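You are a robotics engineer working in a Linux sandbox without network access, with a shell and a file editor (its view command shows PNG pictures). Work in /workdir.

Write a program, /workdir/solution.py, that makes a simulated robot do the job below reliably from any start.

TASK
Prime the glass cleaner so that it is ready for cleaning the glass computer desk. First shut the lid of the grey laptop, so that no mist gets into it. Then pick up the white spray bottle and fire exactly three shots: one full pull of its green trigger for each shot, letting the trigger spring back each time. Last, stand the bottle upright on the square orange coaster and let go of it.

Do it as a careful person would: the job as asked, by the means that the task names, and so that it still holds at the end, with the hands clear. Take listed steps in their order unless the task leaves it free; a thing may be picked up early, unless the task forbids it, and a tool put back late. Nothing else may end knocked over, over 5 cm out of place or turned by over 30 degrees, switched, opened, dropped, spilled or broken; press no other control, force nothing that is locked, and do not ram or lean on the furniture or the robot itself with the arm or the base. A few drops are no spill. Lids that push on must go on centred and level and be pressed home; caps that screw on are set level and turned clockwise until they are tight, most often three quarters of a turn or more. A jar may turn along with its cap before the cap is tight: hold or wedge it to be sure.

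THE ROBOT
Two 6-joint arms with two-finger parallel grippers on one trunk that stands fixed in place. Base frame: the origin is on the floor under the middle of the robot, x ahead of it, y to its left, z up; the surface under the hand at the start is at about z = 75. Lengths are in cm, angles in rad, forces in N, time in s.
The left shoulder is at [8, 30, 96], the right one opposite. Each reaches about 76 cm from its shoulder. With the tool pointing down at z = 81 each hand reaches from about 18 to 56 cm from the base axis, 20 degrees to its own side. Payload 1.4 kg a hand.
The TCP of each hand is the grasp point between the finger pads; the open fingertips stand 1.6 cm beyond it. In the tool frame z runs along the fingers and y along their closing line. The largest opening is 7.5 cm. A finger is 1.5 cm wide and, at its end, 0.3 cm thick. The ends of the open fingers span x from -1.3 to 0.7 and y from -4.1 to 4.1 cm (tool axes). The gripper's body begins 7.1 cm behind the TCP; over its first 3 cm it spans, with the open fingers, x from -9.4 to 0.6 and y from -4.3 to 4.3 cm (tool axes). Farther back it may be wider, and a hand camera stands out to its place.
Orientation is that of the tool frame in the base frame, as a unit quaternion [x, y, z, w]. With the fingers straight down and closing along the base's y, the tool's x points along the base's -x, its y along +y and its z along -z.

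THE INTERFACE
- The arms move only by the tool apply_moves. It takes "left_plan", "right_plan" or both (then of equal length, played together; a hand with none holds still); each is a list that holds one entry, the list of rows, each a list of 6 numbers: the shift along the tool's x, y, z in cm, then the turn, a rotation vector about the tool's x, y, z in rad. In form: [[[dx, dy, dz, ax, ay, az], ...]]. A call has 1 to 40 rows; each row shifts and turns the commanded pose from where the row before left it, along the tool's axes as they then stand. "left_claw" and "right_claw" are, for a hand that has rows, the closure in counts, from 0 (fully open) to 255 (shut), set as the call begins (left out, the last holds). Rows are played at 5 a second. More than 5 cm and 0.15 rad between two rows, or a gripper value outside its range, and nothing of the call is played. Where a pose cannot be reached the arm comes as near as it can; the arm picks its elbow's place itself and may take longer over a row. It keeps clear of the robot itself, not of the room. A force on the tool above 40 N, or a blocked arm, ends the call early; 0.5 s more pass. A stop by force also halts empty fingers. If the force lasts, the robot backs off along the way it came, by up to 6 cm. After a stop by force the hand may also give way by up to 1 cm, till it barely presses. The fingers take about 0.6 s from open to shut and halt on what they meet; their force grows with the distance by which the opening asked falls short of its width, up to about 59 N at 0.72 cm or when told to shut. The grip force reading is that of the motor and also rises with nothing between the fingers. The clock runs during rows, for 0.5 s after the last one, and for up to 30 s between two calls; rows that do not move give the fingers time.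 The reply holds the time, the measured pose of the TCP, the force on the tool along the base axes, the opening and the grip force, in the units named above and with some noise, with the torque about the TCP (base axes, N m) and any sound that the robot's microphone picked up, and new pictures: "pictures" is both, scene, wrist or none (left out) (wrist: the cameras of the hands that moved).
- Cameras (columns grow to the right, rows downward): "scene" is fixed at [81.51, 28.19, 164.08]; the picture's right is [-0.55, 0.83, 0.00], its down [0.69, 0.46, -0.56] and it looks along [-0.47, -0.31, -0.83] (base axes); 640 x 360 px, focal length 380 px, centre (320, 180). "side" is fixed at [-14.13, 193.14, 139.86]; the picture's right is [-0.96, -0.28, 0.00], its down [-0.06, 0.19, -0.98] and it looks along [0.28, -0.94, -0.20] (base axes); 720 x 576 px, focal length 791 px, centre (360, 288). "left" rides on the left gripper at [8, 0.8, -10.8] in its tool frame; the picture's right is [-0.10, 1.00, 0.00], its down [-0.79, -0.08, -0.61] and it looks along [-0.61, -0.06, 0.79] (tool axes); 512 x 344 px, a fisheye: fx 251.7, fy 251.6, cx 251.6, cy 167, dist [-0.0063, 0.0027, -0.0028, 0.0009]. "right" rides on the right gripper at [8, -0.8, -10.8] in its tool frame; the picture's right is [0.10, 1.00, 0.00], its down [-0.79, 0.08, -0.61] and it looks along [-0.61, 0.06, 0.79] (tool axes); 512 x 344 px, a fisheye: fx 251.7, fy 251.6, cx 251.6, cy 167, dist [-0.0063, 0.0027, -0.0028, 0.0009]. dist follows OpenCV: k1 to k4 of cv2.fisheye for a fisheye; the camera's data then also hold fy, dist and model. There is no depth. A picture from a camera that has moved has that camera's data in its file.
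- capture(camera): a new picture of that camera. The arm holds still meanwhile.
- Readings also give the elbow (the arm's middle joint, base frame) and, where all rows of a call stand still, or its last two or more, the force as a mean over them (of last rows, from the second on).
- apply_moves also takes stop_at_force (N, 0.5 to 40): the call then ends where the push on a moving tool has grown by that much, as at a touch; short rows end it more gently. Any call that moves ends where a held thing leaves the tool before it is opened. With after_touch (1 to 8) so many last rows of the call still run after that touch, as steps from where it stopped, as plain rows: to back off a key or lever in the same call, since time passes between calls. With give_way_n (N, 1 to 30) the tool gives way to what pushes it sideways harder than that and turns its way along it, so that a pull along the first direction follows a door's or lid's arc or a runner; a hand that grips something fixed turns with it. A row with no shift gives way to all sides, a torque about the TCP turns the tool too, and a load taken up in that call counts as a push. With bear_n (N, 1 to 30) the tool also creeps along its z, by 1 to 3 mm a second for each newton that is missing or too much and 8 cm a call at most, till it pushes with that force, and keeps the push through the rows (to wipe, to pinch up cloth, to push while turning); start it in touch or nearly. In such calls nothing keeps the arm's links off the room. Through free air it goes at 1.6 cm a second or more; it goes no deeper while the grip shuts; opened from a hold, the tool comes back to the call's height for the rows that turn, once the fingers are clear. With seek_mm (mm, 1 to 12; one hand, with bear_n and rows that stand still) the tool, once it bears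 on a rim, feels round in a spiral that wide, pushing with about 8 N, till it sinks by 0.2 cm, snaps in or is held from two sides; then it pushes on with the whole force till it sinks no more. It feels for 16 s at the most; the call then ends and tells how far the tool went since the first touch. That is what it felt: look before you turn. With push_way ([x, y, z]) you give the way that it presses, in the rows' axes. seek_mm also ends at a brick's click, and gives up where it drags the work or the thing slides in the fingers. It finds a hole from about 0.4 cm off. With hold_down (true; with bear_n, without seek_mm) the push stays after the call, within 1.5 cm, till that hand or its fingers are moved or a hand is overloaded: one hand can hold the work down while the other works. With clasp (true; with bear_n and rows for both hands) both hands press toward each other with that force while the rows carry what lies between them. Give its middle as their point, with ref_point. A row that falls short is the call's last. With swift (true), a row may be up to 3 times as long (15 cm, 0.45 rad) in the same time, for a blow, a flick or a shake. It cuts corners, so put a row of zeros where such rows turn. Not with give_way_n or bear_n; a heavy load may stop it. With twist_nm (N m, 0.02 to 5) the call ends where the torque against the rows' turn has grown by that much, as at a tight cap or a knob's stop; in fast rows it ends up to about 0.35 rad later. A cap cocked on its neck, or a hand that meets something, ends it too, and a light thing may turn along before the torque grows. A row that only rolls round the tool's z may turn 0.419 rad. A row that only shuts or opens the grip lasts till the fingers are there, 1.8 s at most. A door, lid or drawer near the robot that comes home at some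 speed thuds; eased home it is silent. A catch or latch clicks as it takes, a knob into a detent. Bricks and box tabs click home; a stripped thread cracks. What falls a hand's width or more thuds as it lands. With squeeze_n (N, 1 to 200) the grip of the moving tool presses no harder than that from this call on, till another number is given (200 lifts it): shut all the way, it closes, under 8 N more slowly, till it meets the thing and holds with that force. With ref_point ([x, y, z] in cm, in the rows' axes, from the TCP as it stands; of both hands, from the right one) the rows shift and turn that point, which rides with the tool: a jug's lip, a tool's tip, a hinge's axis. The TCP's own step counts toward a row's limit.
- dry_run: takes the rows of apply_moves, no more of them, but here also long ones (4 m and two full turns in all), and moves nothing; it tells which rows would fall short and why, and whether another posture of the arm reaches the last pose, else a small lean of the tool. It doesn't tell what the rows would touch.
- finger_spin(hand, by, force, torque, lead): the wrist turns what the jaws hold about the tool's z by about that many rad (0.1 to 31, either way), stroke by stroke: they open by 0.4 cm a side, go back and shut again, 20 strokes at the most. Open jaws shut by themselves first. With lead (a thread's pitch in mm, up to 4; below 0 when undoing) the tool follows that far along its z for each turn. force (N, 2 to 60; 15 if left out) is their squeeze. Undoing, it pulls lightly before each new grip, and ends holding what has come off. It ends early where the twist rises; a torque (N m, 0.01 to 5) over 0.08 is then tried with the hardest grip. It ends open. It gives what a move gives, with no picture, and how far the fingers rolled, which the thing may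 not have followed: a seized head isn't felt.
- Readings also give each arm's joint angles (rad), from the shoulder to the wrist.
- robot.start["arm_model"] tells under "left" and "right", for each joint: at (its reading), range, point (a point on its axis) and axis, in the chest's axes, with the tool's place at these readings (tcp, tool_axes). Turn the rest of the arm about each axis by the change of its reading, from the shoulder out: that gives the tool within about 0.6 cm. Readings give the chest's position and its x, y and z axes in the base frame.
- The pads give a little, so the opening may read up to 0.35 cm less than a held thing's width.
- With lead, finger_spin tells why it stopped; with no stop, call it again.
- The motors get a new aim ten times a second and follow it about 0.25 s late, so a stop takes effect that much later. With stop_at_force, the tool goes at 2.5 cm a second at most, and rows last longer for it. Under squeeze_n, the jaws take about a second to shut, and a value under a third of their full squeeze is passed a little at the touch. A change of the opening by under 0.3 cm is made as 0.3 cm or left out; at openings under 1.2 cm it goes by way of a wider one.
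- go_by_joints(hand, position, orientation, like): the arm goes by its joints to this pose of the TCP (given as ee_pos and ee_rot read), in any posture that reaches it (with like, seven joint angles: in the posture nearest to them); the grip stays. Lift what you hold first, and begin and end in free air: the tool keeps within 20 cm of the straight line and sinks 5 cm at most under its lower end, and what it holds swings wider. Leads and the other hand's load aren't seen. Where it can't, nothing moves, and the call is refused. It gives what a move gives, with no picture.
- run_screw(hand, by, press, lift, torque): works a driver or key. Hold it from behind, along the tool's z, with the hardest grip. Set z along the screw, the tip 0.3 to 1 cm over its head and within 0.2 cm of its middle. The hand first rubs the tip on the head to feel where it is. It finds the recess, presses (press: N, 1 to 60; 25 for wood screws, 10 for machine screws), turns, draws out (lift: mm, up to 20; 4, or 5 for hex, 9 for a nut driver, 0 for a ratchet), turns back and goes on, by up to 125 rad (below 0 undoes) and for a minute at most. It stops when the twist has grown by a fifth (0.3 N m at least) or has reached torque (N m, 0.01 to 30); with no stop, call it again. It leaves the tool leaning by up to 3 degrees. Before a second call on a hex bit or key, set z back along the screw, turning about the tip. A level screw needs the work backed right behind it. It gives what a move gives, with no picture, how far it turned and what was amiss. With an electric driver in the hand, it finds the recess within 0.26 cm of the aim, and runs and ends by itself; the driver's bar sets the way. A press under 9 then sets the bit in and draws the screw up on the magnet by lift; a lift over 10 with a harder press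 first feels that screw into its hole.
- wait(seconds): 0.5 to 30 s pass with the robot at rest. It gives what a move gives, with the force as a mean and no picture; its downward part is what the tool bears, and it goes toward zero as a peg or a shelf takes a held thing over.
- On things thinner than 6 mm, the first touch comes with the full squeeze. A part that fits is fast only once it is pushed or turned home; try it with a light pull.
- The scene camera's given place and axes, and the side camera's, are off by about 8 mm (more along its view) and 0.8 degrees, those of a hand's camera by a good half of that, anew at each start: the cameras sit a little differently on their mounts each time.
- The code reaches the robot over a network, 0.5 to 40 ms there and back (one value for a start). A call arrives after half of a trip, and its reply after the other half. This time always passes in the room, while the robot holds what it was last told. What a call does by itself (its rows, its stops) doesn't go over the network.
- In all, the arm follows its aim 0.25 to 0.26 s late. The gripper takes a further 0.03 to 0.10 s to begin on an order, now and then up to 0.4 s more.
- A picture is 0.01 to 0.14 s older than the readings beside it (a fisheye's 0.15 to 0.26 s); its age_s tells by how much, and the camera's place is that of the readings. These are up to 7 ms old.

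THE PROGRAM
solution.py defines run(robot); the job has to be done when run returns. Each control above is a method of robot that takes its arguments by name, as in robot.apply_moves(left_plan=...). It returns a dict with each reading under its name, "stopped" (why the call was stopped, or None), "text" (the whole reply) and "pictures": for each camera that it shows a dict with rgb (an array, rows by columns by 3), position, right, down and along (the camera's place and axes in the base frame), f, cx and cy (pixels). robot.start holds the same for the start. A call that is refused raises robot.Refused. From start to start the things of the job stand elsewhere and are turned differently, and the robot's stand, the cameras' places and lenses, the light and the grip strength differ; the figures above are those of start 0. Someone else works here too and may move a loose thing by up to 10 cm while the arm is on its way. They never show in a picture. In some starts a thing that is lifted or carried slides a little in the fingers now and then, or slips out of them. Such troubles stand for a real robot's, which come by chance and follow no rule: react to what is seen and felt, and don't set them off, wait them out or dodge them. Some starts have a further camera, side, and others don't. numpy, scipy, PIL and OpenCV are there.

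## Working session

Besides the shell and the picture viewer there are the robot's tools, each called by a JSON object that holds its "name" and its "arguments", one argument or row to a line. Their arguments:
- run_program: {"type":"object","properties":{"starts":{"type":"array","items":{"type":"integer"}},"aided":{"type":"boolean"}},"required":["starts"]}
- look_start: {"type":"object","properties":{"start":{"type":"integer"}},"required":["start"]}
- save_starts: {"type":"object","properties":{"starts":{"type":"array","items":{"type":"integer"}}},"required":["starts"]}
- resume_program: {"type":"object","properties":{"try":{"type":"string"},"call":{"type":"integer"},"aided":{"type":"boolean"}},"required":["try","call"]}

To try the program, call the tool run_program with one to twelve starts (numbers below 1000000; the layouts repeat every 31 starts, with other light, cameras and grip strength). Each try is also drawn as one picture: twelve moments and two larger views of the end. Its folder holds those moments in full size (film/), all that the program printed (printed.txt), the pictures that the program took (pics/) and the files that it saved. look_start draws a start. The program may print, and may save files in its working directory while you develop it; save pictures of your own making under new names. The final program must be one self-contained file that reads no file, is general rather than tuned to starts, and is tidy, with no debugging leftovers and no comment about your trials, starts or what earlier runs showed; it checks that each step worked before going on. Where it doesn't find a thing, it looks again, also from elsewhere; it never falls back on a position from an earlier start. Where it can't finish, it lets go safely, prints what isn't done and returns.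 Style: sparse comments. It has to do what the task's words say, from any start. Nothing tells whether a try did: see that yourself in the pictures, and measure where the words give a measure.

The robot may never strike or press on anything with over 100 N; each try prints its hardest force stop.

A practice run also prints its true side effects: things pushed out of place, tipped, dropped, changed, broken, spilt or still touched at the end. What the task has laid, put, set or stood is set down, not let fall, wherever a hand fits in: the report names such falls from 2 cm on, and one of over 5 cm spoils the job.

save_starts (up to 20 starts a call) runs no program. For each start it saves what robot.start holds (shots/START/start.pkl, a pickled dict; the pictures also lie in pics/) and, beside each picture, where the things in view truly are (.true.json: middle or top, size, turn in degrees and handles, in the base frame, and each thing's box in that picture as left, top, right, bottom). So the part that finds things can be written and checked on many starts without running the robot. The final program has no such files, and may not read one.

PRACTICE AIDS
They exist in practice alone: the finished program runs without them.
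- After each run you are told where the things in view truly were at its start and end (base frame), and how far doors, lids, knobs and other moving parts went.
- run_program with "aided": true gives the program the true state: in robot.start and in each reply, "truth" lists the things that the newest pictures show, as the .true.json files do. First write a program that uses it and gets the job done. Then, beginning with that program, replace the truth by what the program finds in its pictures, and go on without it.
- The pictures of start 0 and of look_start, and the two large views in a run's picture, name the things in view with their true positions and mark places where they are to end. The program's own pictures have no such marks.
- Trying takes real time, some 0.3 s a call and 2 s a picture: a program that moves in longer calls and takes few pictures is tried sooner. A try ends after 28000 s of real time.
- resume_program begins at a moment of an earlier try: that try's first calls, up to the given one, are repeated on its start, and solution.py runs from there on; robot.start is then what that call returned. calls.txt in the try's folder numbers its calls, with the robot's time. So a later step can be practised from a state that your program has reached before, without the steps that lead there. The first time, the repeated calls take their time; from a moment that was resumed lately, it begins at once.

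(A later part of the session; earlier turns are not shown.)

View /workdir/runs/021_start5012/film.png

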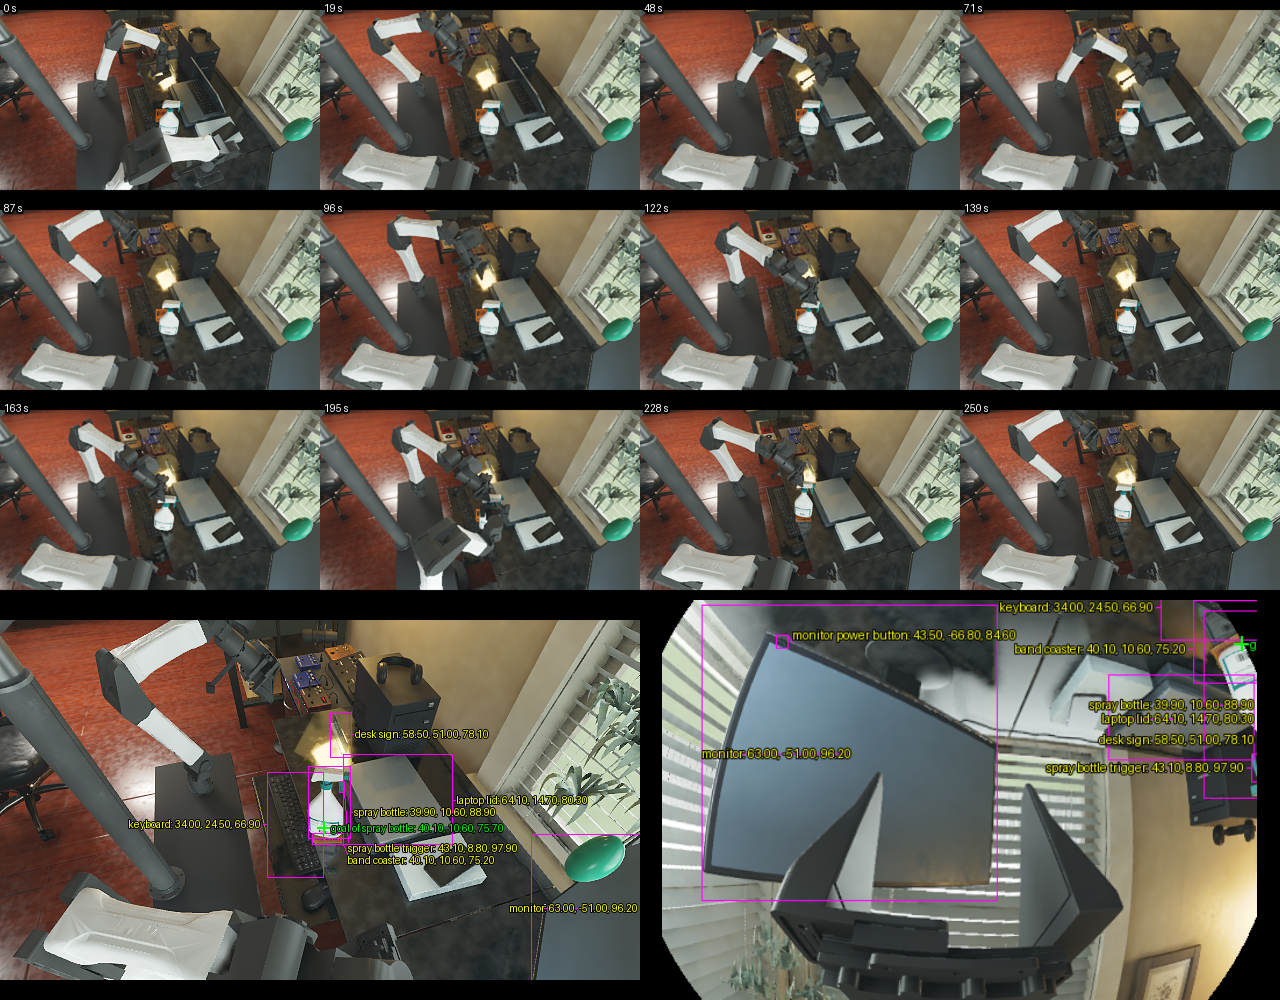

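```bash
cd /workdir; python3 -c "
from PIL import Image
ims=[Image.open(f'runs/021_start5012/pics/{n}_left.png') for n in ['061','067','069','075','076','117']]
W,H=ims[0].size
m=Image.new('RGB',(3*W,2*H))
for i,im in enumerate(ims): m.paste(im,((i%3)*W,(i//3)*H))
m.save('v/m5012.png')
"; cat runs/021_start5019/calls.txt | awk '{printf "%s:%s:%s ", $1,$2,$4} END{print ""}'; ls runs/021_start5019/pics | grep png | tr '\n' ' '
```

```text
1:2.5:apply_moves 2:3.5:wait 3:6.4:apply_moves 4:7.5:wait 5:7.5:capture 6:9.5:apply_moves 7:10.5:wait 8:13.5:apply_moves 9:14.5:wait 10:14.5:capture 11:17.4:apply_moves 12:18.4:wait 13:18.4:capture 14:25.8:apply_moves 15:28.1:apply_moves 16:29.1:wait 17:32.1:apply_moves 18:33.1:wait 19:39.5:apply_moves 20:40.5:wait 21:48.1:apply_moves 22:55.6:apply_moves 23:63.2:apply_moves 24:66.8:apply_moves 25:67.8:wait 26:71.3:apply_moves 27:72.3:wait 28:77.3:apply_moves 29:78.3:wait 30:79.9:apply_moves 31:82.2:apply_moves 32:83.3:wait 33:83.3:capture 34:87.8:apply_moves 35:88.8:wait 36:88.8:capture 37:90.3:capture 38:96.4:apply_moves 39:97.5:wait 40:97.5:capture 41:102.7:apply_moves 42:103.7:wait 43:103.8:capture 44:105.5:apply_moves 45:106.5:wait 46:106.6:capture 47:107.9:apply_moves 48:108.9:wait 49:109.0:capture 50:111.7:apply_moves 51:111.7:capture 52:114.2:apply_moves 53:115.3:wait 54:115.3:capture 55:125.8:apply_moves 56:126.5:apply_moves 57:127.5:wait 58:128.3:go_by_joints 59:129.3:wait 60:129.3:capture 61:130.2:go_by_joints 62:131.0:go_by_joints 63:132.0:wait 64:134.7:apply_moves 65:135.8:wait 66:137.7:apply_moves 67:141.1:apply_moves 68:142.1:wait 69:147.5:apply_moves 70:148.5:wait 71:148.5:capture 72:149.8:capture 73:155.0:apply_moves 74:156.0:wait 75:156.0:capture 76:161.5:apply_moves 77:162.5:wait 78:162.5:capture 79:164.1:apply_moves 80:165.1:wait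 81:166.0:apply_moves 82:167.0:wait 83:167.1:capture 84:168.6:apply_moves 85:169.6:wait 86:169.6:capture 87:172.2:apply_moves 88:172.2:capture 89:174.8:apply_moves 90:175.8:wait 91:176.5:go_by_joints 92:177.6:wait 93:177.6:capture 94:185.7:apply_moves 95:186.8:apply_moves 96:187.9:wait 97:188.6:go_by_joints 98:189.7:wait 99:189.7:capture 100:195.8:apply_moves 101:196.8:wait 102:196.8:capture 103:199.3:apply_moves 104:200.4:wait 105:200.4:capture 106:202.2:apply_moves 107:203.2:wait 108:203.3:capture 109:204.9:apply_moves 110:207.4:apply_moves 111:208.5:wait 112:214.4:apply_moves 113:215.5:wait 114:216.3:go_by_joints 115:217.0:go_by_joints 116:217.8:go_by_joints 117:218.8:wait 118:221.6:apply_moves 119:222.6:wait 120:224.5:apply_moves 121:227.9:apply_moves 122:228.9:wait 123:233.3:apply_moves 124:234.3:wait 125:234.3:capture 126:235.6:capture 127:241.0:apply_moves 128:242.0:wait 129:242.1:capture 130:248.1:apply_moves 131:249.1:wait 132:249.1:capture 133:250.7:apply_moves 134:251.7:wait 135:251.7:capture 136:253.2:apply_moves 137:254.2:wait 138:254.3:capture 139:256.8:apply_moves 140:256.8:capture 141:259.4:apply_moves 142:260.4:wait 143:261.2:go_by_joints 144:262.2:wait 145:262.2:capture 146:263.5:go_by_joints 147:264.2:go_by_joints 148:265.3:wait 149:265.3:capture 150:271.4:apply_moves 151:272.4:wait 152:272.4:capture 153:274.7:apply_moves 154:275.7:wait 155:275.7:capture 156:277.4:apply_moves 157:278.4:wait 158:279.1:apply_moves 159:280.1:wait 160:280.9:apply_moves 161:281.9:wait 162:282.6:apply_moves 163:283.7:wait 164:284.4:apply_moves 165:285.4:wait 166:285.4:capture 167:286.3:apply_moves 168:287.3:wait 169:288.0:apply_moves 170:289.1:wait 171:289.8:apply_moves 172:290.8:wait 173:291.6:apply_moves 174:292.6:wait 175:293.3:apply_moves 176:294.3:wait 177:294.4:capture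 178:296.6:apply_moves 179:297.6:wait 180:297.7:capture 181:301.3:apply_moves 182:303.4:apply_moves 183:303.5:capture 184:306.9:apply_moves 185:309.0:apply_moves 186:309.1:capture 187:312.5:apply_moves 188:314.6:apply_moves 189:317.6:apply_moves 190:318.6:wait 191:324.6:apply_moves 192:325.6:wait 193:325.6:capture 194:327.4:apply_moves 195:328.4:wait 196:333.3:apply_moves 197:334.3:wait 198:335.0:go_by_joints 199:336.1:wait 200:336.1:capture 201:336.2:capture 202:337.9:go_by_joints 203:338.7:go_by_joints 204:339.7:wait 205:342.4:apply_moves 206:343.4:wait 207:345.4:apply_moves 208:348.8:apply_moves 209:349.8:wait 210:354.8:apply_moves 211:355.8:wait 212:355.8:capture 213:357.5:apply_moves 214:358.6:wait 
000_left.png 000_right.png 000_scene.png 000_side.png 006_left.png 012_right.png 015_left.png 044_left.png 048_scene.png 049_scene.png 053_left.png 057_left.png 060_left.png 064_left.png 066_left.png 070_left.png 077_left.png 090_scene.png 091_scene.png 094_right.png 098_right.png 103_right.png 106_right.png 109_right.png 114_right.png 121_right.png 125_left.png 128_left.png 131_left.png 151_scene.png 152_scene.png 155_right.png 159_right.png 162_right.png 165_right.png 167_right.png 173_right.png 177_right.png 180_left.png 184_left.png 195_left.png 207_left.png 210_left.png 213_left.png 217_left.png 225_scene.png 232_right.png 233_scene.png 245_scene.png 
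```

View /workdir/v/m5012.png

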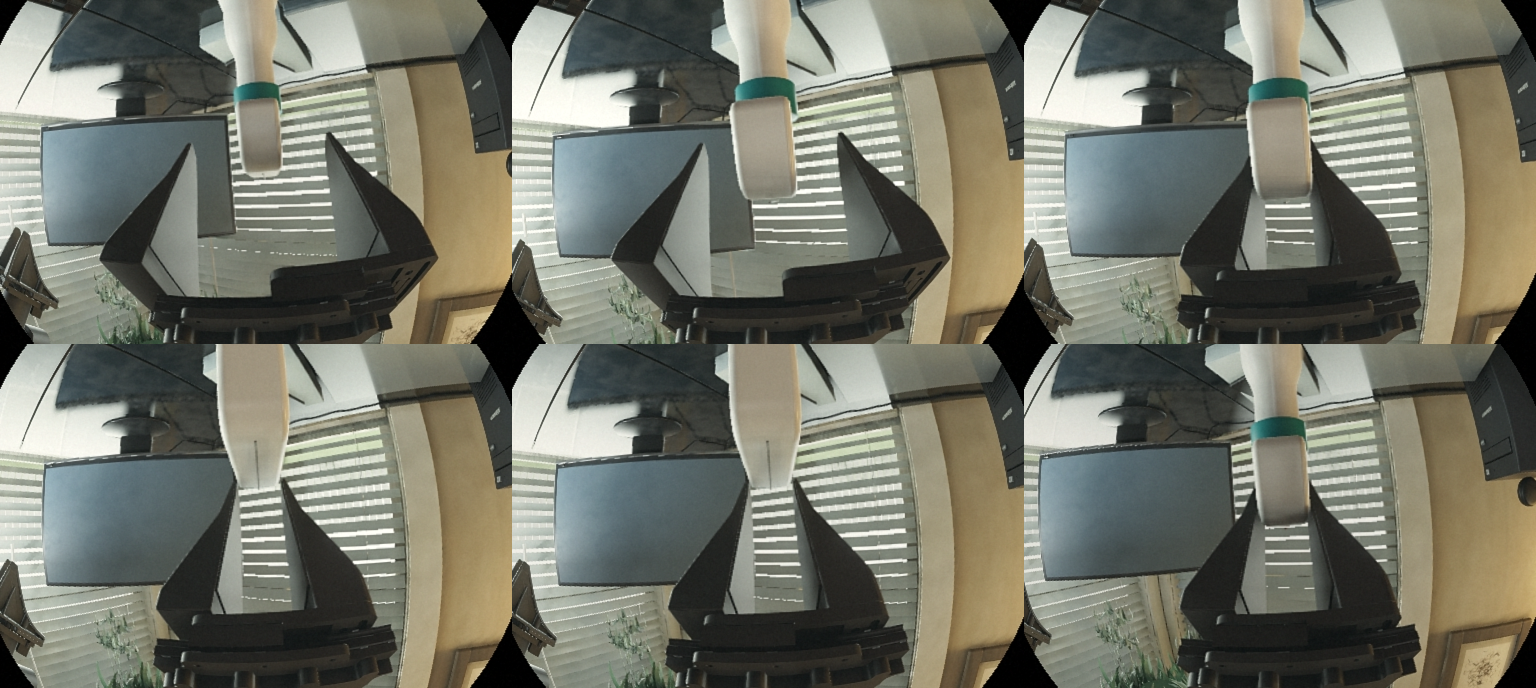

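View /workdir/runs/021_start5007/film.png

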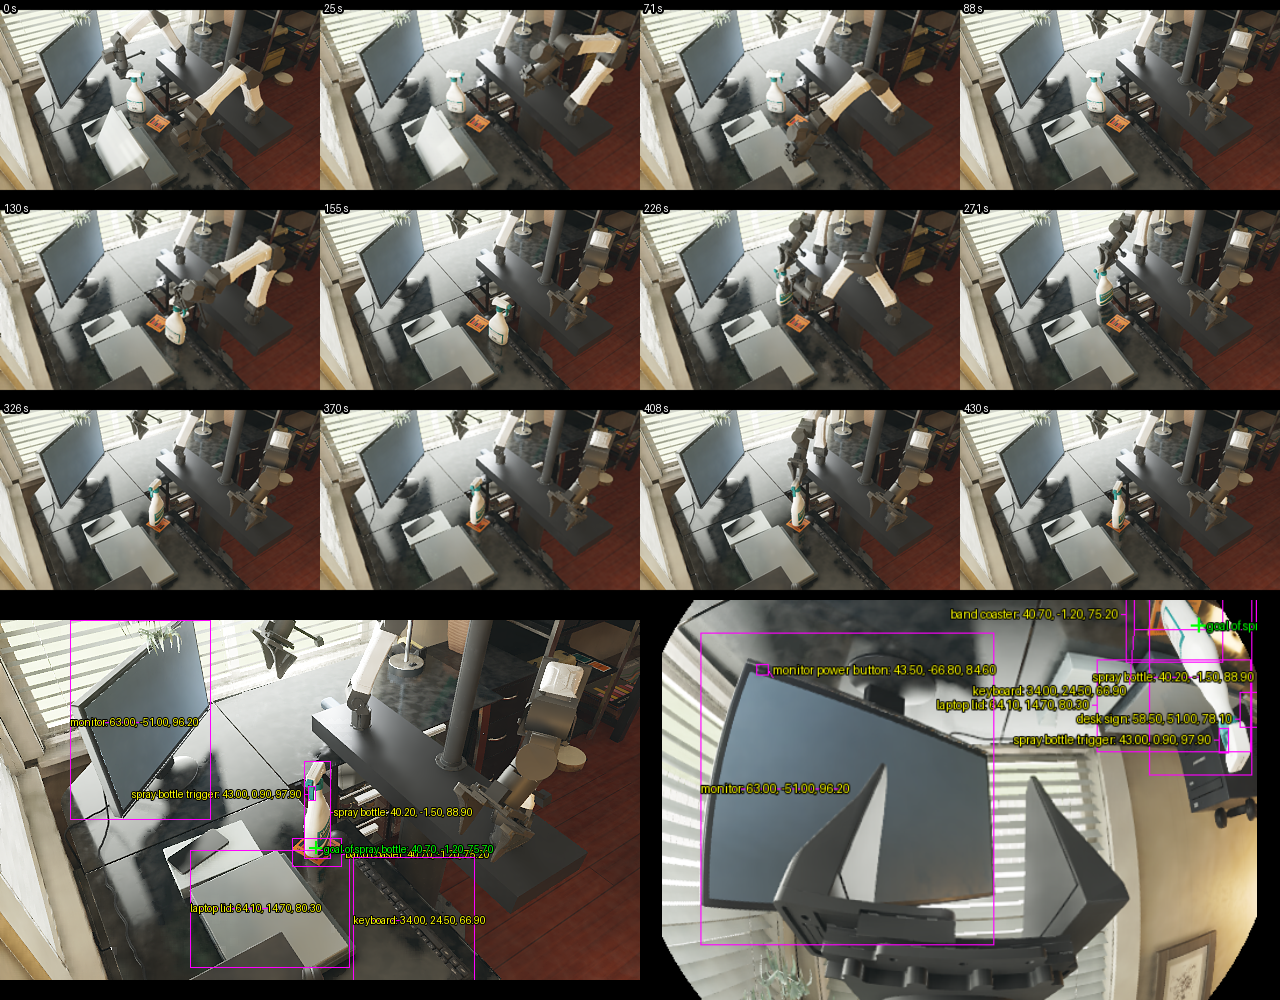

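View /workdir/runs/021_start5019/film.png

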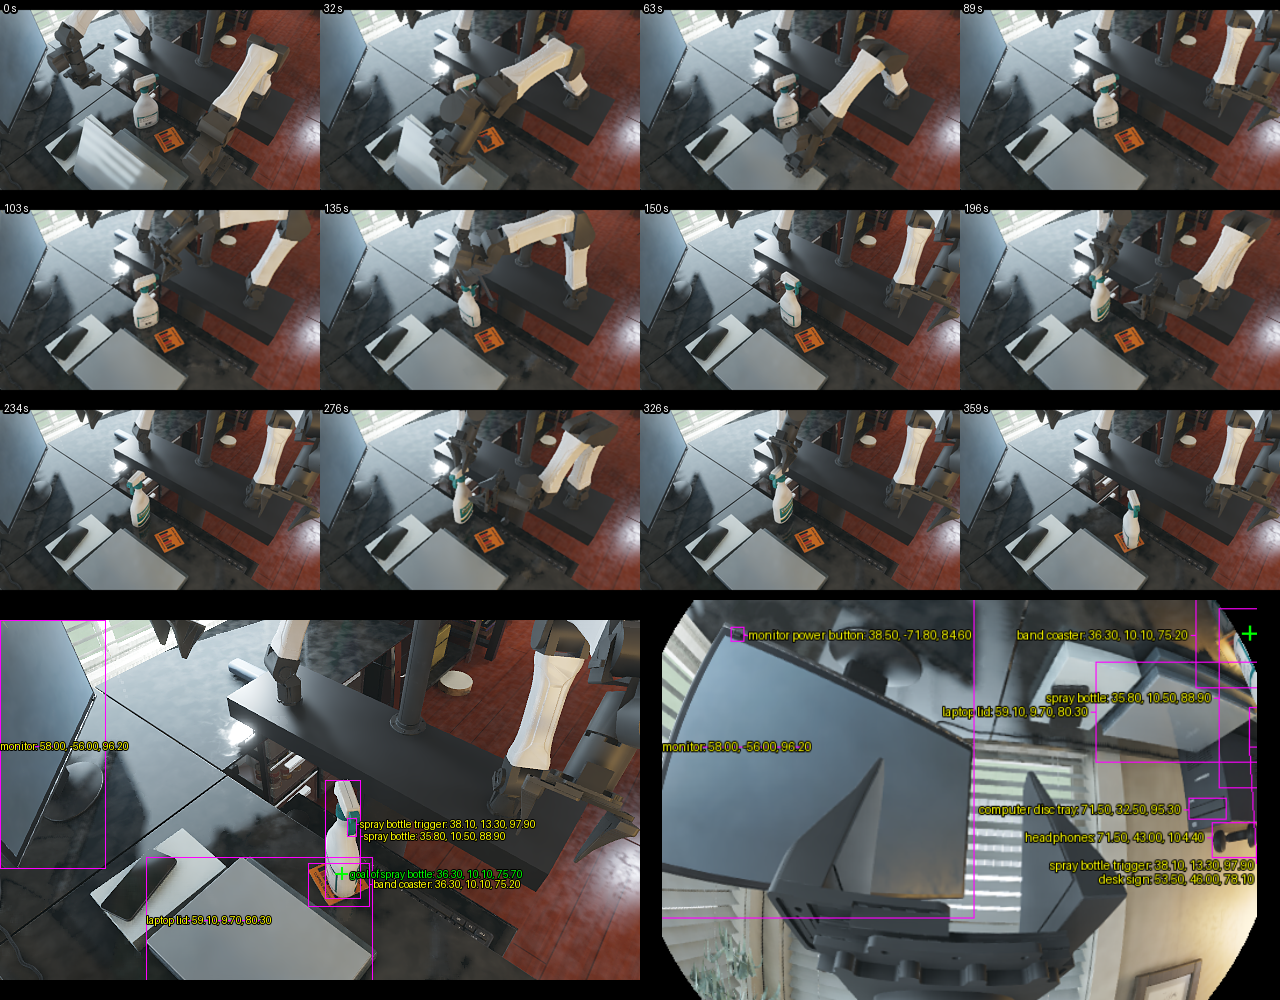

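{"name": "run_program", "arguments": {
  "starts": [4991,4992,4993,4994,4995,4996,4998,4999,5000,5001]
}}

```text
start 4991: the program ran to its end; ended at 279 s after 151 calls; force stops 0; side effects: none; picture: runs/022_start4991/film.png
truly, at the start (base frame, cm): laptop lid middle [69.7, 14.7, 90.0], turned to 60.0 degrees (shut 0.0, open 115.0); spray bottle middle [39.7, -14.6, 88.5], turned -11.0 degrees; spray bottle trigger middle [36.1, -13.8, 97.5], turned to -0.0 degrees (shut 0.0, open 20.0); band coaster middle [41.5, 6.4, 75.2], turned -130.0 degrees; keyboard middle [34.0, 24.5, 66.9], turned -89.0 degrees; keyboard tray middle [36.8, 18.0, 65.2], slid to 21.0 (shut 0.0, open 24.0); laptop middle [64.0, 14.7, 78.9], turned -90.0 degrees; laptop stand middle [63.0, 14.5, 76.5], turned -90.0 degrees; desk sign middle [58.5, 51.0, 78.1], turned -94.0 degrees; monitor middle [63.0, -51.0, 96.2], turned -137.0 degrees; computer mouse middle [32.5, -5.5, 67.5], turned -70.0 degrees; note block middle [66.0, -11.0, 77.0], turned -93.0 degrees; mobile phone middle [69.0, -13.0, 79.4], turned -75.0 degrees; computer middle [76.5, 47.5, 88.1], turned 0.0 degrees; headphones middle [76.5, 48.0, 104.4], turned -20.0 degrees
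truly, at the end (base frame, cm): laptop lid middle [64.0, 14.7, 80.3], turned to -0.0 degrees (shut 0.0, open 115.0); spray bottle middle [41.4, 6.6, 88.9], turned 170.0 degrees; spray bottle trigger middle [45.0, 5.9, 97.9], turned to -0.0 degrees (shut 0.0, open 20.0); band coaster middle [41.5, 6.4, 75.2], turned -130.0 degrees; monitor middle [63.0, -51.0, 96.2], turned -137.0 degrees; monitor power button middle [43.5, -66.8, 84.6], slid to -0.0 (shut 0.0, open 0.2); desk sign middle [58.5, 51.0, 78.1], turned -94.0 degrees
truly, parts that move: laptop lid turns from 0 (shut) to 115 (open) degrees: 60 at the start, -0 to 60 on the way, -0 at the end; spray bottle trigger turns from 0 (shut) to 20 (open) degrees: -0 at the start, -0 to 20 on the way, -0 at the end; keyboard tray slides from 0 (shut) to 240 (open) mm: 210 at the start, 210 to 210 on the way, 210 at the end; monitor power button slides from 0 (shut) to 2 (open) mm: -0 at the start, -0 to -0 on the way, -0 at the end; computer disc tray slides from 0 (shut) to 135 (open) mm: 0 at the start, 0 to 0 on the way, 0 at the end; computer power button slides from 0 (shut) to 2 (open) mm: -0 at the start, -0 to -0 on the way, -0 at the end; computer eject button slides from 0 (shut) to 2 (open) mm: -0 at the start, -0 to -0 on the way, -0 at the end
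Done.

start 4992: the program ran to its end; ended at 301 s after 179 calls; force stops 0; side effects: none; picture: runs/022_start4992/film.png
truly, at the start (base frame, cm): laptop lid middle [69.7, 14.7, 90.0], turned to 60.0 degrees (shut 0.0, open 115.0); spray bottle middle [39.0, -4.0, 88.5], turned -61.0 degrees; spray bottle trigger middle [37.2, -0.8, 97.5], turned to -0.0 degrees (shut 0.0, open 20.0); band coaster middle [40.0, 14.8, 75.2], turned 107.0 degrees; keyboard middle [34.0, 24.5, 66.9], turned -89.0 degrees; keyboard tray middle [36.8, 18.0, 65.2], slid to 21.0 (shut 0.0, open 24.0); desk sign middle [58.5, 51.0, 78.1], turned -94.0 degrees; laptop middle [64.0, 14.7, 78.9], turned -90.0 degrees; laptop stand middle [63.0, 14.5, 76.5], turned -90.0 degrees; monitor middle [63.0, -51.0, 96.2], turned -137.0 degrees; computer mouse middle [32.5, -5.5, 67.5], turned -70.0 degrees; note block middle [66.0, -11.0, 77.0], turned -93.0 degrees; mobile phone middle [69.0, -13.0, 79.4], turned -75.0 degrees; monitor power button middle [43.5, -66.8, 84.6], slid to -0.0 (shut 0.0, open 0.2); computer middle [76.5, 47.5, 88.1], turned 0.0 degrees; headphones middle [76.5, 48.0, 104.4], turned -20.0 degrees
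truly, at the end (base frame, cm): laptop lid middle [64.0, 14.7, 80.3], turned to -0.0 degrees (shut 0.0, open 115.0); spray bottle middle [39.8, 15.5, 88.9], turned -121.0 degrees; spray bottle trigger middle [41.6, 18.6, 97.9], turned to -0.0 degrees (shut 0.0, open 20.0); band coaster middle [40.0, 14.8, 75.2], turned 107.0 degrees; monitor middle [63.0, -51.0, 96.2], turned -137.0 degrees; monitor power button middle [43.5, -66.8, 84.6], slid to -0.0 (shut 0.0, open 0.2)
truly, parts that move: laptop lid turns from 0 (shut) to 115 (open) degrees: 60 at the start, -0 to 60 on the way, -0 at the end; spray bottle trigger turns from 0 (shut) to 20 (open) degrees: -0 at the start, -0 to 20 on the way, -0 at the end; keyboard tray slides from 0 (shut) to 240 (open) mm: 210 at the start, 210 to 210 on the way, 210 at the end; monitor power button slides from 0 (shut) to 2 (open) mm: -0 at the start, -0 to -0 on the way, -0 at the end; computer disc tray slides from 0 (shut) to 135 (open) mm: 0 at the start, 0 to 0 on the way, 0 at the end
Done.

start 4993: the program ran to its end; ended at 221 s after 128 calls; force stops 0; side effects: none; picture: runs/022_start4993/film.png
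truly, at the start (base frame, cm): laptop lid middle [74.7, 9.7, 90.0], turned to 60.0 degrees (shut 0.0, open 115.0); spray bottle middle [48.7, -4.1, 88.5], turned 109.0 degrees; spray bottle trigger middle [49.8, -7.6, 97.5], turned to -0.0 degrees (shut 0.0, open 20.0); band coaster middle [44.7, 14.5, 75.2], turned -15.0 degrees; keyboard middle [39.0, 19.5, 66.9], turned -89.0 degrees; computer mouse middle [37.5, -10.5, 67.5], turned -70.0 degrees; keyboard tray middle [41.8, 13.0, 65.2], slid to 21.0 (shut 0.0, open 24.0); desk sign middle [63.5, 46.0, 78.1], turned -94.0 degrees; note block middle [71.0, -16.0, 77.0], turned -93.0 degrees; laptop stand middle [68.0, 9.5, 76.5], turned -90.0 degrees; laptop middle [69.0, 9.7, 78.9], turned -90.0 degrees; mobile phone middle [74.0, -18.0, 79.4], turned -75.0 degrees; monitor middle [68.0, -56.0, 96.2], turned -137.0 degrees; computer disc tray middle [81.5, 32.5, 95.3], slid to 0.0 (shut 0.0, open 13.5); computer middle [81.5, 42.5, 88.1], turned 0.0 degrees; headphones middle [81.5, 43.0, 104.4], turned -20.0 degrees
truly, at the end (base frame, cm): laptop lid middle [69.0, 9.7, 80.3], turned to -0.0 degrees (shut 0.0, open 115.0); spray bottle middle [45.0, 14.4, 88.9], turned 161.0 degrees; spray bottle trigger middle [48.5, 13.2, 97.9], turned to -0.0 degrees (shut 0.0, open 20.0); band coaster middle [44.7, 14.5, 75.2], turned -15.0 degrees; monitor middle [68.0, -56.0, 96.2], turned -137.0 degrees; monitor power button middle [48.5, -71.8, 84.6], slid to -0.0 (shut 0.0, open 0.2)
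truly, parts that move: laptop lid turns from 0 (shut) to 115 (open) degrees: 60 at the start, -0 to 60 on the way, -0 at the end; spray bottle trigger turns from 0 (shut) to 20 (open) degrees: -0 at the start, -0 to 20 on the way, -0 at the end; keyboard tray slides from 0 (shut) to 240 (open) mm: 210 at the start, 210 to 210 on the way, 210 at the end; computer disc tray slides from 0 (shut) to 135 (open) mm: 0 at the start, 0 to 0 on the way, 0 at the end; looper clear footswitch slides from 0 (shut) to 4 (open) mm: -0 at the start, -0 to -0 on the way, -0 at the end; monitor power button slides from 0 (shut) to 2 (open) mm: -0 at the start, -0 to -0 on the way, -0 at the end; computer eject button slides from 0 (shut) to 2 (open) mm: -0 at the start, -0 to -0 on the way, -0 at the end; computer power button slides from 0 (shut) to 2 (open) mm: -0 at the start, -0 to -0 on the way, -0 at the end
Done.

start 4994: the program ran to its end; ended at 221 s after 129 calls; force stops 0; side effects: none; picture: runs/022_start4994/film.png
truly, at the start (base frame, cm): laptop lid middle [69.7, 14.7, 90.0], turned to 60.0 degrees (shut 0.0, open 115.0); spray bottle middle [42.7, -16.4, 88.5], turned -162.0 degrees; spray bottle trigger middle [46.2, -15.3, 97.5], turned to -0.0 degrees (shut 0.0, open 20.0); band coaster middle [41.4, 8.9, 75.2], turned -49.0 degrees; keyboard middle [34.0, 24.5, 66.9], turned -89.0 degrees; keyboard tray middle [36.8, 18.0, 65.2], slid to 21.0 (shut 0.0, open 24.0); laptop middle [64.0, 14.7, 78.9], turned -90.0 degrees; laptop stand middle [63.0, 14.5, 76.5], turned -90.0 degrees; desk sign middle [58.5, 51.0, 78.1], turned -94.0 degrees; monitor middle [63.0, -51.0, 96.2], turned -137.0 degrees; computer mouse middle [32.5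, -5.5, 67.5], turned -70.0 degrees; note block middle [66.0, -11.0, 77.0], turned -93.0 degrees; mobile phone middle [69.0, -13.0, 79.4], turned -75.0 degrees; monitor power button middle [43.5, -66.8, 84.6], slid to -0.0 (shut 0.0, open 0.2); computer middle [76.5, 47.5, 88.1], turned 0.0 degrees; headphones middle [76.5, 48.0, 104.4], turned -20.0 degrees
truly, at the end (base frame, cm): laptop lid middle [64.0, 14.7, 80.3], turned to -0.0 degrees (shut 0.0, open 115.0); spray bottle middle [42.1, 9.2, 88.9], turned -132.0 degrees; spray bottle trigger middle [44.5, 11.9, 97.9], turned to -0.0 degrees (shut 0.0, open 20.0); band coaster middle [41.4, 8.9, 75.2], turned -49.0 degrees; monitor middle [63.0, -51.0, 96.2], turned -137.0 degrees; monitor power button middle [43.5, -66.8, 84.6], slid to -0.0 (shut 0.0, open 0.2); desk sign middle [58.5, 51.0, 78.1], turned -94.0 degrees
truly, parts that move: laptop lid turns from 0 (shut) to 115 (open) degrees: 60 at the start, -0 to 60 on the way, -0 at the end; spray bottle trigger turns from 0 (shut) to 20 (open) degrees: -0 at the start, -0 to 20 on the way, -0 at the end; keyboard tray slides from 0 (shut) to 240 (open) mm: 210 at the start, 210 to 210 on the way, 210 at the end; monitor power button slides from 0 (shut) to 2 (open) mm: -0 at the start, -0 to -0 on the way, -0 at the end; computer disc tray slides from 0 (shut) to 135 (open) mm: 0 at the start, 0 to 0 on the way, 0 at the end
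Done.

start 4995: the program ran to its end; ended at 405 s after 231 calls; force stops 0; side effects: none; picture: runs/022_start4995/film.png
truly, at the start (base frame, cm): laptop lid middle [64.7, 14.7, 90.0], turned to 60.0 degrees (shut 0.0, open 115.0); spray bottle middle [36.7, -17.6, 88.5], turned -5.0 degrees; spray bottle trigger middle [33.0, -17.3, 97.5], turned to -0.0 degrees (shut 0.0, open 20.0); band coaster middle [36.5, 4.0, 75.2], turned -82.0 degrees; keyboard middle [29.0, 24.5, 66.9], turned -89.0 degrees; laptop middle [59.0, 14.7, 78.9], turned -90.0 degrees; laptop stand middle [58.0, 14.5, 76.5], turned -90.0 degrees; desk sign middle [53.5, 51.0, 78.1], turned -94.0 degrees; keyboard tray middle [31.8, 18.0, 65.2], slid to 21.0 (shut 0.0, open 24.0); monitor middle [58.0, -51.0, 96.2], turned -137.0 degrees; note block middle [61.0, -11.0, 77.0], turned -93.0 degrees; mobile phone middle [64.0, -13.0, 79.4], turned -75.0 degrees; computer disc tray middle [71.5, 37.5, 95.3], slid to 0.0 (shut 0.0, open 13.5); computer mouse middle [27.5, -5.5, 67.5], turned -70.0 degrees; computer middle [71.5, 47.5, 88.1], turned 0.0 degrees; headphones middle [71.5, 48.0, 104.4], turned -20.0 degrees
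truly, at the end (base frame, cm): laptop lid middle [59.1, 14.7, 80.3], turned to -0.0 degrees (shut 0.0, open 115.0); spray bottle middle [37.1, 3.6, 88.9], turned 132.0 degrees; spray bottle trigger middle [39.6, 0.9, 97.9], turned to -0.0 degrees (shut 0.0, open 20.0); band coaster middle [36.5, 4.0, 75.2], turned -82.0 degrees; monitor middle [58.0, -51.0, 96.2], turned -137.0 degrees; monitor power button middle [38.5, -66.8, 84.6], slid to -0.0 (shut 0.0, open 0.2); desk sign middle [53.5, 51.0, 78.1], turned -94.0 degrees; headphones middle [71.5, 48.0, 104.4], turned -20.0 degrees; computer disc tray middle [71.5, 37.5, 95.3], slid to 0.0 (shut 0.0, open 13.5); keyboard middle [29.0, 24.5, 66.9], turned -89.0 degrees
truly, parts that move: laptop lid turns from 0 (shut) to 115 (open) degrees: 60 at the start, -0 to 60 on the way, -0 at the end; spray bottle trigger turns from 0 (shut) to 20 (open) degrees: -0 at the start, -0 to 20 on the way, -0 at the end; keyboard tray slides from 0 (shut) to 240 (open) mm: 210 at the start, 210 to 210 on the way, 210 at the end; computer disc tray slides from 0 (shut) to 135 (open) mm: 0 at the start, 0 to 0 on the way, 0 at the end; monitor power button slides from 0 (shut) to 2 (open) mm: -0 at the start, -0 to -0 on the way, -0 at the end; computer power button slides from 0 (shut) to 2 (open) mm: -0 at the start, -0 to -0 on the way, -0 at the end; computer eject button slides from 0 (shut) to 2 (open) mm: -0 at the start, -0 to -0 on the way, -0 at the end
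Done.

start 4996: the program ran to its end; ended at 222 s after 131 calls; force stops 0; side effects: none; picture: runs/022_start4996/film.png
truly, at the start (base frame, cm): laptop lid middle [69.7, 9.7, 90.0], turned to 60.0 degrees (shut 0.0, open 115.0); spray bottle middle [43.0, -26.3, 88.7], turned -168.0 degrees; spray bottle trigger middle [47.1, -25.5, 97.5], turned to -0.0 degrees (shut 0.0, open 20.0); band coaster middle [39.1, 5.9, 75.2], turned -93.0 degrees; keyboard middle [34.0, 19.5, 66.9], turned -89.0 degrees; desk sign middle [58.5, 46.0, 78.1], turned -94.0 degrees; computer mouse middle [32.5, -10.5, 67.5], turned -70.0 degrees; keyboard tray middle [36.8, 13.0, 65.2], slid to 21.0 (shut 0.0, open 24.0); laptop middle [64.0, 9.7, 78.9], turned -90.0 degrees; laptop stand middle [63.0, 9.5, 76.5], turned -90.0 degrees; computer middle [76.5, 42.5, 88.1], turned 0.0 degrees; note block middle [66.0, -16.0, 77.0], turned -93.0 degrees; headphones middle [76.5, 43.0, 104.4], turned -20.0 degrees; mobile phone middle [69.0, -18.0, 79.4], turned -75.0 degrees; glasses case middle [0.0, -58.0, 76.9], turned -90.0 degrees; monitor middle [63.0, -56.0, 96.2], turned -137.0 degrees
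truly, at the end (base frame, cm): laptop lid middle [64.0, 9.7, 80.3], turned to -0.0 degrees (shut 0.0, open 115.0); spray bottle middle [39.0, 5.6, 88.9], turned -133.0 degrees; spray bottle trigger middle [41.5, 8.3, 97.9], turned to -0.0 degrees (shut 0.0, open 20.0); band coaster middle [39.1, 5.9, 75.2], turned -93.0 degrees; monitor middle [63.0, -56.0, 96.2], turned -137.0 degrees; monitor power button middle [43.5, -71.8, 84.6], slid to -0.0 (shut 0.0, open 0.2); desk sign middle [58.5, 46.0, 78.1], turned -94.0 degrees
truly, parts that move: laptop lid turns from 0 (shut) to 115 (open) degrees: 60 at the start, -0 to 60 on the way, -0 at the end; spray bottle trigger turns from 0 (shut) to 20 (open) degrees: -0 at the start, -0 to 20 on the way, -0 at the end; keyboard tray slides from 0 (shut) to 240 (open) mm: 210 at the start, 210 to 210 on the way, 210 at the end; looper clear footswitch slides from 0 (shut) to 4 (open) mm: -0 at the start, -0 to -0 on the way, -0 at the end; monitor power button slides from 0 (shut) to 2 (open) mm: -0 at the start, -0 to -0 on the way, -0 at the end; computer disc tray slides from 0 (shut) to 135 (open) mm: 0 at the start, 0 to 0 on the way, 0 at the end
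Done.

start 4998: the program ran to its end; ended at 279 s after 159 calls; force stops 0; side effects: none; picture: runs/022_start4998/film.png
truly, at the start (base frame, cm): laptop lid middle [64.7, 14.7, 90.0], turned to 60.0 degrees (shut 0.0, open 115.0); spray bottle middle [39.9, -10.6, 88.5], turned 47.0 degrees; spray bottle trigger middle [37.4, -13.3, 97.5], turned to -0.0 degrees (shut 0.0, open 20.0); band coaster middle [36.1, 4.5, 75.2], turned -156.0 degrees; keyboard middle [29.0, 24.5, 66.9], turned -89.0 degrees; laptop middle [59.0, 14.7, 78.9], turned -90.0 degrees; laptop stand middle [58.0, 14.5, 76.5], turned -90.0 degrees; keyboard tray middle [31.8, 18.0, 65.2], slid to 21.0 (shut 0.0, open 24.0); desk sign middle [53.5, 51.0, 78.1], turned -94.0 degrees; monitor middle [58.0, -51.0, 96.2], turned -137.0 degrees; note block middle [61.0, -11.0, 77.0], turned -93.0 degrees; mobile phone middle [64.0, -13.0, 79.4], turned -75.0 degrees; computer disc tray middle [71.5, 37.5, 95.3], slid to 0.0 (shut 0.0, open 13.5); computer mouse middle [27.5, -5.5, 67.5], turned -70.0 degrees; computer middle [71.5, 47.5, 88.1], turned 0.0 degrees; computer eject button middle [76.5, 31.7, 92.8], slid to -0.0 (shut 0.0, open 0.2)
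truly, at the end (base frame, cm): laptop lid middle [59.1, 14.7, 80.3], turned to -0.0 degrees (shut 0.0, open 115.0); spray bottle middle [36.9, 4.1, 88.9], turned 162.0 degrees; spray bottle trigger middle [40.4, 2.9, 97.9], turned to -0.0 degrees (shut 0.0, open 20.0); band coaster middle [36.1, 4.5, 75.2], turned -156.0 degrees; monitor middle [58.0, -51.0, 96.2], turned -137.0 degrees; monitor power button middle [38.5, -66.8, 84.6], slid to -0.0 (shut 0.0, open 0.2); desk sign middle [53.5, 51.0, 78.1], turned -94.0 degrees; headphones middle [71.5, 48.0, 104.4], turned -20.0 degrees; computer disc tray middle [71.5, 37.5, 95.3], slid to 0.0 (shut 0.0, open 13.5); keyboard middle [29.0, 24.5, 66.9], turned -89.0 degrees
truly, parts that move: laptop lid turns from 0 (shut) to 115 (open) degrees: 60 at the start, -0 to 60 on the way, -0 at the end; spray bottle trigger turns from 0 (shut) to 20 (open) degrees: -0 at the start, -0 to 20 on the way, -0 at the end; keyboard tray slides from 0 (shut) to 240 (open) mm: 210 at the start, 210 to 210 on the way, 210 at the end; computer disc tray slides from 0 (shut) to 135 (open) mm: 0 at the start, 0 to 0 on the way, 0 at the end; computer eject button slides from 0 (shut) to 2 (open) mm: -0 at the start, -0 to -0 on the way, -0 at the end; monitor power button slides from 0 (shut) to 2 (open) mm: -0 at the start, -0 to -0 on the way, -0 at the end; computer power button slides from 0 (shut) to 2 (open) mm: -0 at the start, -0 to -0 on the way, -0 at the end
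Done.

start 4999: the program ran to its end; ended at 231 s after 135 calls; force stops 0; side effects: none; picture: runs/022_start4999/film.png
truly, at the start (base frame, cm): laptop lid middle [69.7, 14.7, 90.0], turned to 60.0 degrees (shut 0.0, open 115.0); spray bottle middle [44.9, -14.5, 88.5], turned 99.0 degrees; spray bottle trigger middle [45.5, -18.2, 97.5], turned to -0.0 degrees (shut 0.0, open 20.0); band coaster middle [41.9, 11.8, 75.2], turned -26.0 degrees; keyboard middle [34.0, 24.5, 66.9], turned -89.0 degrees; keyboard tray middle [36.8, 18.0, 65.2], slid to 21.0 (shut 0.0, open 24.0); desk sign middle [58.5, 51.0, 78.1], turned -94.0 degrees; laptop middle [64.0, 14.7, 78.9], turned -90.0 degrees; laptop stand middle [63.0, 14.5, 76.5], turned -90.0 degrees; computer mouse middle [32.5, -5.5, 67.5], turned -70.0 degrees; monitor middle [63.0, -51.0, 96.2], turned -137.0 degrees; note block middle [66.0, -11.0, 77.0], turned -93.0 degrees; mobile phone middle [69.0, -13.0, 79.4], turned -75.0 degrees; monitor power button middle [43.5, -66.8, 84.6], slid to -0.0 (shut 0.0, open 0.2); computer middle [76.5, 47.5, 88.1], turned 0.0 degrees; headphones middle [76.5, 48.0, 104.4], turned -20.0 degrees
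truly, at the end (base frame, cm): laptop lid middle [64.0, 14.7, 80.3], turned to -0.0 degrees (shut 0.0, open 115.0); spray bottle middle [42.1, 11.8, 88.9], turned 171.0 degrees; spray bottle trigger middle [45.7, 11.2, 97.9], turned to -0.0 degrees (shut 0.0, open 20.0); band coaster middle [41.9, 11.8, 75.2], turned -26.0 degrees; monitor middle [63.0, -51.0, 96.2], turned -137.0 degrees; monitor power button middle [43.5, -66.8, 84.6], slid to -0.0 (shut 0.0, open 0.2); desk sign middle [58.5, 51.0, 78.1], turned -94.0 degrees
truly, parts that move: laptop lid turns from 0 (shut) to 115 (open) degrees: 60 at the start, -0 to 60 on the way, -0 at the end; spray bottle trigger turns from 0 (shut) to 20 (open) degrees: -0 at the start, -0 to 20 on the way, -0 at the end; keyboard tray slides from 0 (shut) to 240 (open) mm: 210 at the start, 210 to 210 on the way, 210 at the end; monitor power button slides from 0 (shut) to 2 (open) mm: -0 at the start, -0 to -0 on the way, -0 at the end; computer disc tray slides from 0 (shut) to 135 (open) mm: 0 at the start, 0 to 0 on the way, 0 at the end; computer power button slides from 0 (shut) to 2 (open) mm: -0 at the start, -0 to -0 on the way, -0 at the end
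Done.

start 5000: the program ran to its end; ended at 209 s after 107 calls; force stops 0; side effects: none; picture: runs/022_start5000/film.png
truly, at the start (base frame, cm): laptop lid middle [64.7, 14.7, 90.0], turned to 60.0 degrees (shut 0.0, open 115.0); spray bottle middle [33.8, -8.1, 88.5], turned 85.0 degrees; spray bottle trigger middle [33.5, -11.8, 97.5], turned to -0.0 degrees (shut 0.0, open 20.0); band coaster middle [35.8, 8.9, 75.2], turned -66.0 degrees; keyboard middle [29.0, 24.5, 66.9], turned -89.0 degrees; laptop middle [59.0, 14.7, 78.9], turned -90.0 degrees; laptop stand middle [58.0, 14.5, 76.5], turned -90.0 degrees; desk sign middle [53.5, 51.0, 78.1], turned -94.0 degrees; keyboard tray middle [31.8, 18.0, 65.2], slid to 21.0 (shut 0.0, open 24.0); monitor middle [58.0, -51.0, 96.2], turned -137.0 degrees; note block middle [61.0, -11.0, 77.0], turned -93.0 degrees; mobile phone middle [64.0, -13.0, 79.4], turned -75.0 degrees; computer disc tray middle [71.5, 37.5, 95.3], slid to 0.0 (shut 0.0, open 13.5); computer mouse middle [27.5, -5.5, 67.5], turned -70.0 degrees; computer middle [71.5, 47.5, 88.1], turned 0.0 degrees; computer eject button middle [76.5, 31.7, 92.8], slid to -0.0 (shut 0.0, open 0.2)
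truly, at the end (base frame, cm): laptop lid middle [59.0, 14.7, 80.3], turned to -0.0 degrees (shut 0.0, open 115.0); spray bottle middle [35.9, 9.0, 88.9], turned 170.0 degrees; spray bottle trigger middle [39.5, 8.4, 97.9], turned to -0.0 degrees (shut 0.0, open 20.0); band coaster middle [35.8, 8.9, 75.2], turned -66.0 degrees; monitor middle [58.0, -51.0, 96.2], turned -137.0 degrees; monitor power button middle [38.5, -66.8, 84.6], slid to -0.0 (shut 0.0, open 0.2); desk sign middle [53.5, 51.0, 78.1], turned -94.0 degrees; headphones middle [71.5, 48.0, 104.4], turned -20.0 degrees; computer disc tray middle [71.5, 37.5, 95.3], slid to 0.0 (shut 0.0, open 13.5); keyboard middle [29.0, 24.5, 66.9], turned -89.0 degrees
truly, parts that move: laptop lid turns from 0 (shut) to 115 (open) degrees: 60 at the start, -0 to 60 on the way, -0 at the end; spray bottle trigger turns from 0 (shut) to 20 (open) degrees: -0 at the start, -0 to 20 on the way, -0 at the end; keyboard tray slides from 0 (shut) to 240 (open) mm: 210 at the start, 210 to 210 on the way, 210 at the end; computer disc tray slides from 0 (shut) to 135 (open) mm: 0 at the start, 0 to 0 on the way, 0 at the end; computer eject button slides from 0 (shut) to 2 (open) mm: -0 at the start, -0 to -0 on the way, -0 at the end; monitor power button slides from 0 (shut) to 2 (open) mm: -0 at the start, -0 to -0 on the way, -0 at the end; computer power button slides from 0 (shut) to 2 (open) mm: -0 at the start, -0 to -0 on the way, -0 at the end
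Done.

start 5001: the program ran to its end; ended at 225 s after 133 calls; force stops 0; side effects: none; picture: runs/022_start5001/film.png
truly, at the start (base frame, cm): laptop lid middle [74.7, 14.7, 90.0], turned to 60.0 degrees (shut 0.0, open 115.0); spray bottle middle [49.9, -8.5, 88.5], turned -99.0 degrees; spray bottle trigger middle [50.5, -4.8, 97.5], turned to -0.0 degrees (shut 0.0, open 20.0); band coaster middle [45.6, 6.3, 75.2], turned -1.0 degrees; keyboard middle [39.0, 24.5, 66.9], turned -89.0 degrees; keyboard tray middle [41.8, 18.0, 65.2], slid to 21.0 (shut 0.0, open 24.0); computer mouse middle [37.5, -5.5, 67.5], turned -70.0 degrees; desk sign middle [63.5, 51.0, 78.1], turned -94.0 degrees; laptop stand middle [68.0, 14.5, 76.5], turned -90.0 degrees; laptop middle [69.0, 14.7, 78.9], turned -90.0 degrees; monitor middle [68.0, -51.0, 96.2], turned -137.0 degrees; monitor power button middle [48.5, -66.8, 84.6], slid to -0.0 (shut 0.0, open 0.2); note block middle [71.0, -11.0, 77.0], turned -93.0 degrees; mobile phone middle [74.0, -13.0, 79.4], turned -75.0 degrees; glasses case middle [5.0, -53.0, 76.9], turned -90.0 degrees
truly, at the end (base frame, cm): laptop lid middle [69.0, 14.7, 80.3], turned to -0.0 degrees (shut 0.0, open 115.0); spray bottle middle [46.0, 5.6, 88.9], turned -131.0 degrees; spray bottle trigger middle [48.4, 8.4, 97.9], turned to -0.0 degrees (shut 0.0, open 20.0); band coaster middle [45.6, 6.3, 75.2], turned -1.0 degrees; monitor power button middle [48.5, -66.8, 84.6], slid to -0.0 (shut 0.0, open 0.2); monitor middle [68.0, -51.0, 96.2], turned -137.0 degrees; glasses case middle [5.0, -53.0, 76.9], turned -90.0 degrees
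truly, parts that move: laptop lid turns from 0 (shut) to 115 (open) degrees: 60 at the start, -0 to 60 on the way, -0 at the end; spray bottle trigger turns from 0 (shut) to 20 (open) degrees: -0 at the start, -0 to 20 on the way, -0 at the end; keyboard tray slides from 0 (shut) to 240 (open) mm: 210 at the start, 210 to 210 on the way, 210 at the end; monitor power button slides from 0 (shut) to 2 (open) mm: -0 at the start, -0 to -0 on the way, -0 at the end; computer disc tray slides from 0 (shut) to 135 (open) mm: 0 at the start, 0 to 0 on the way, 0 at the end
Done.
```

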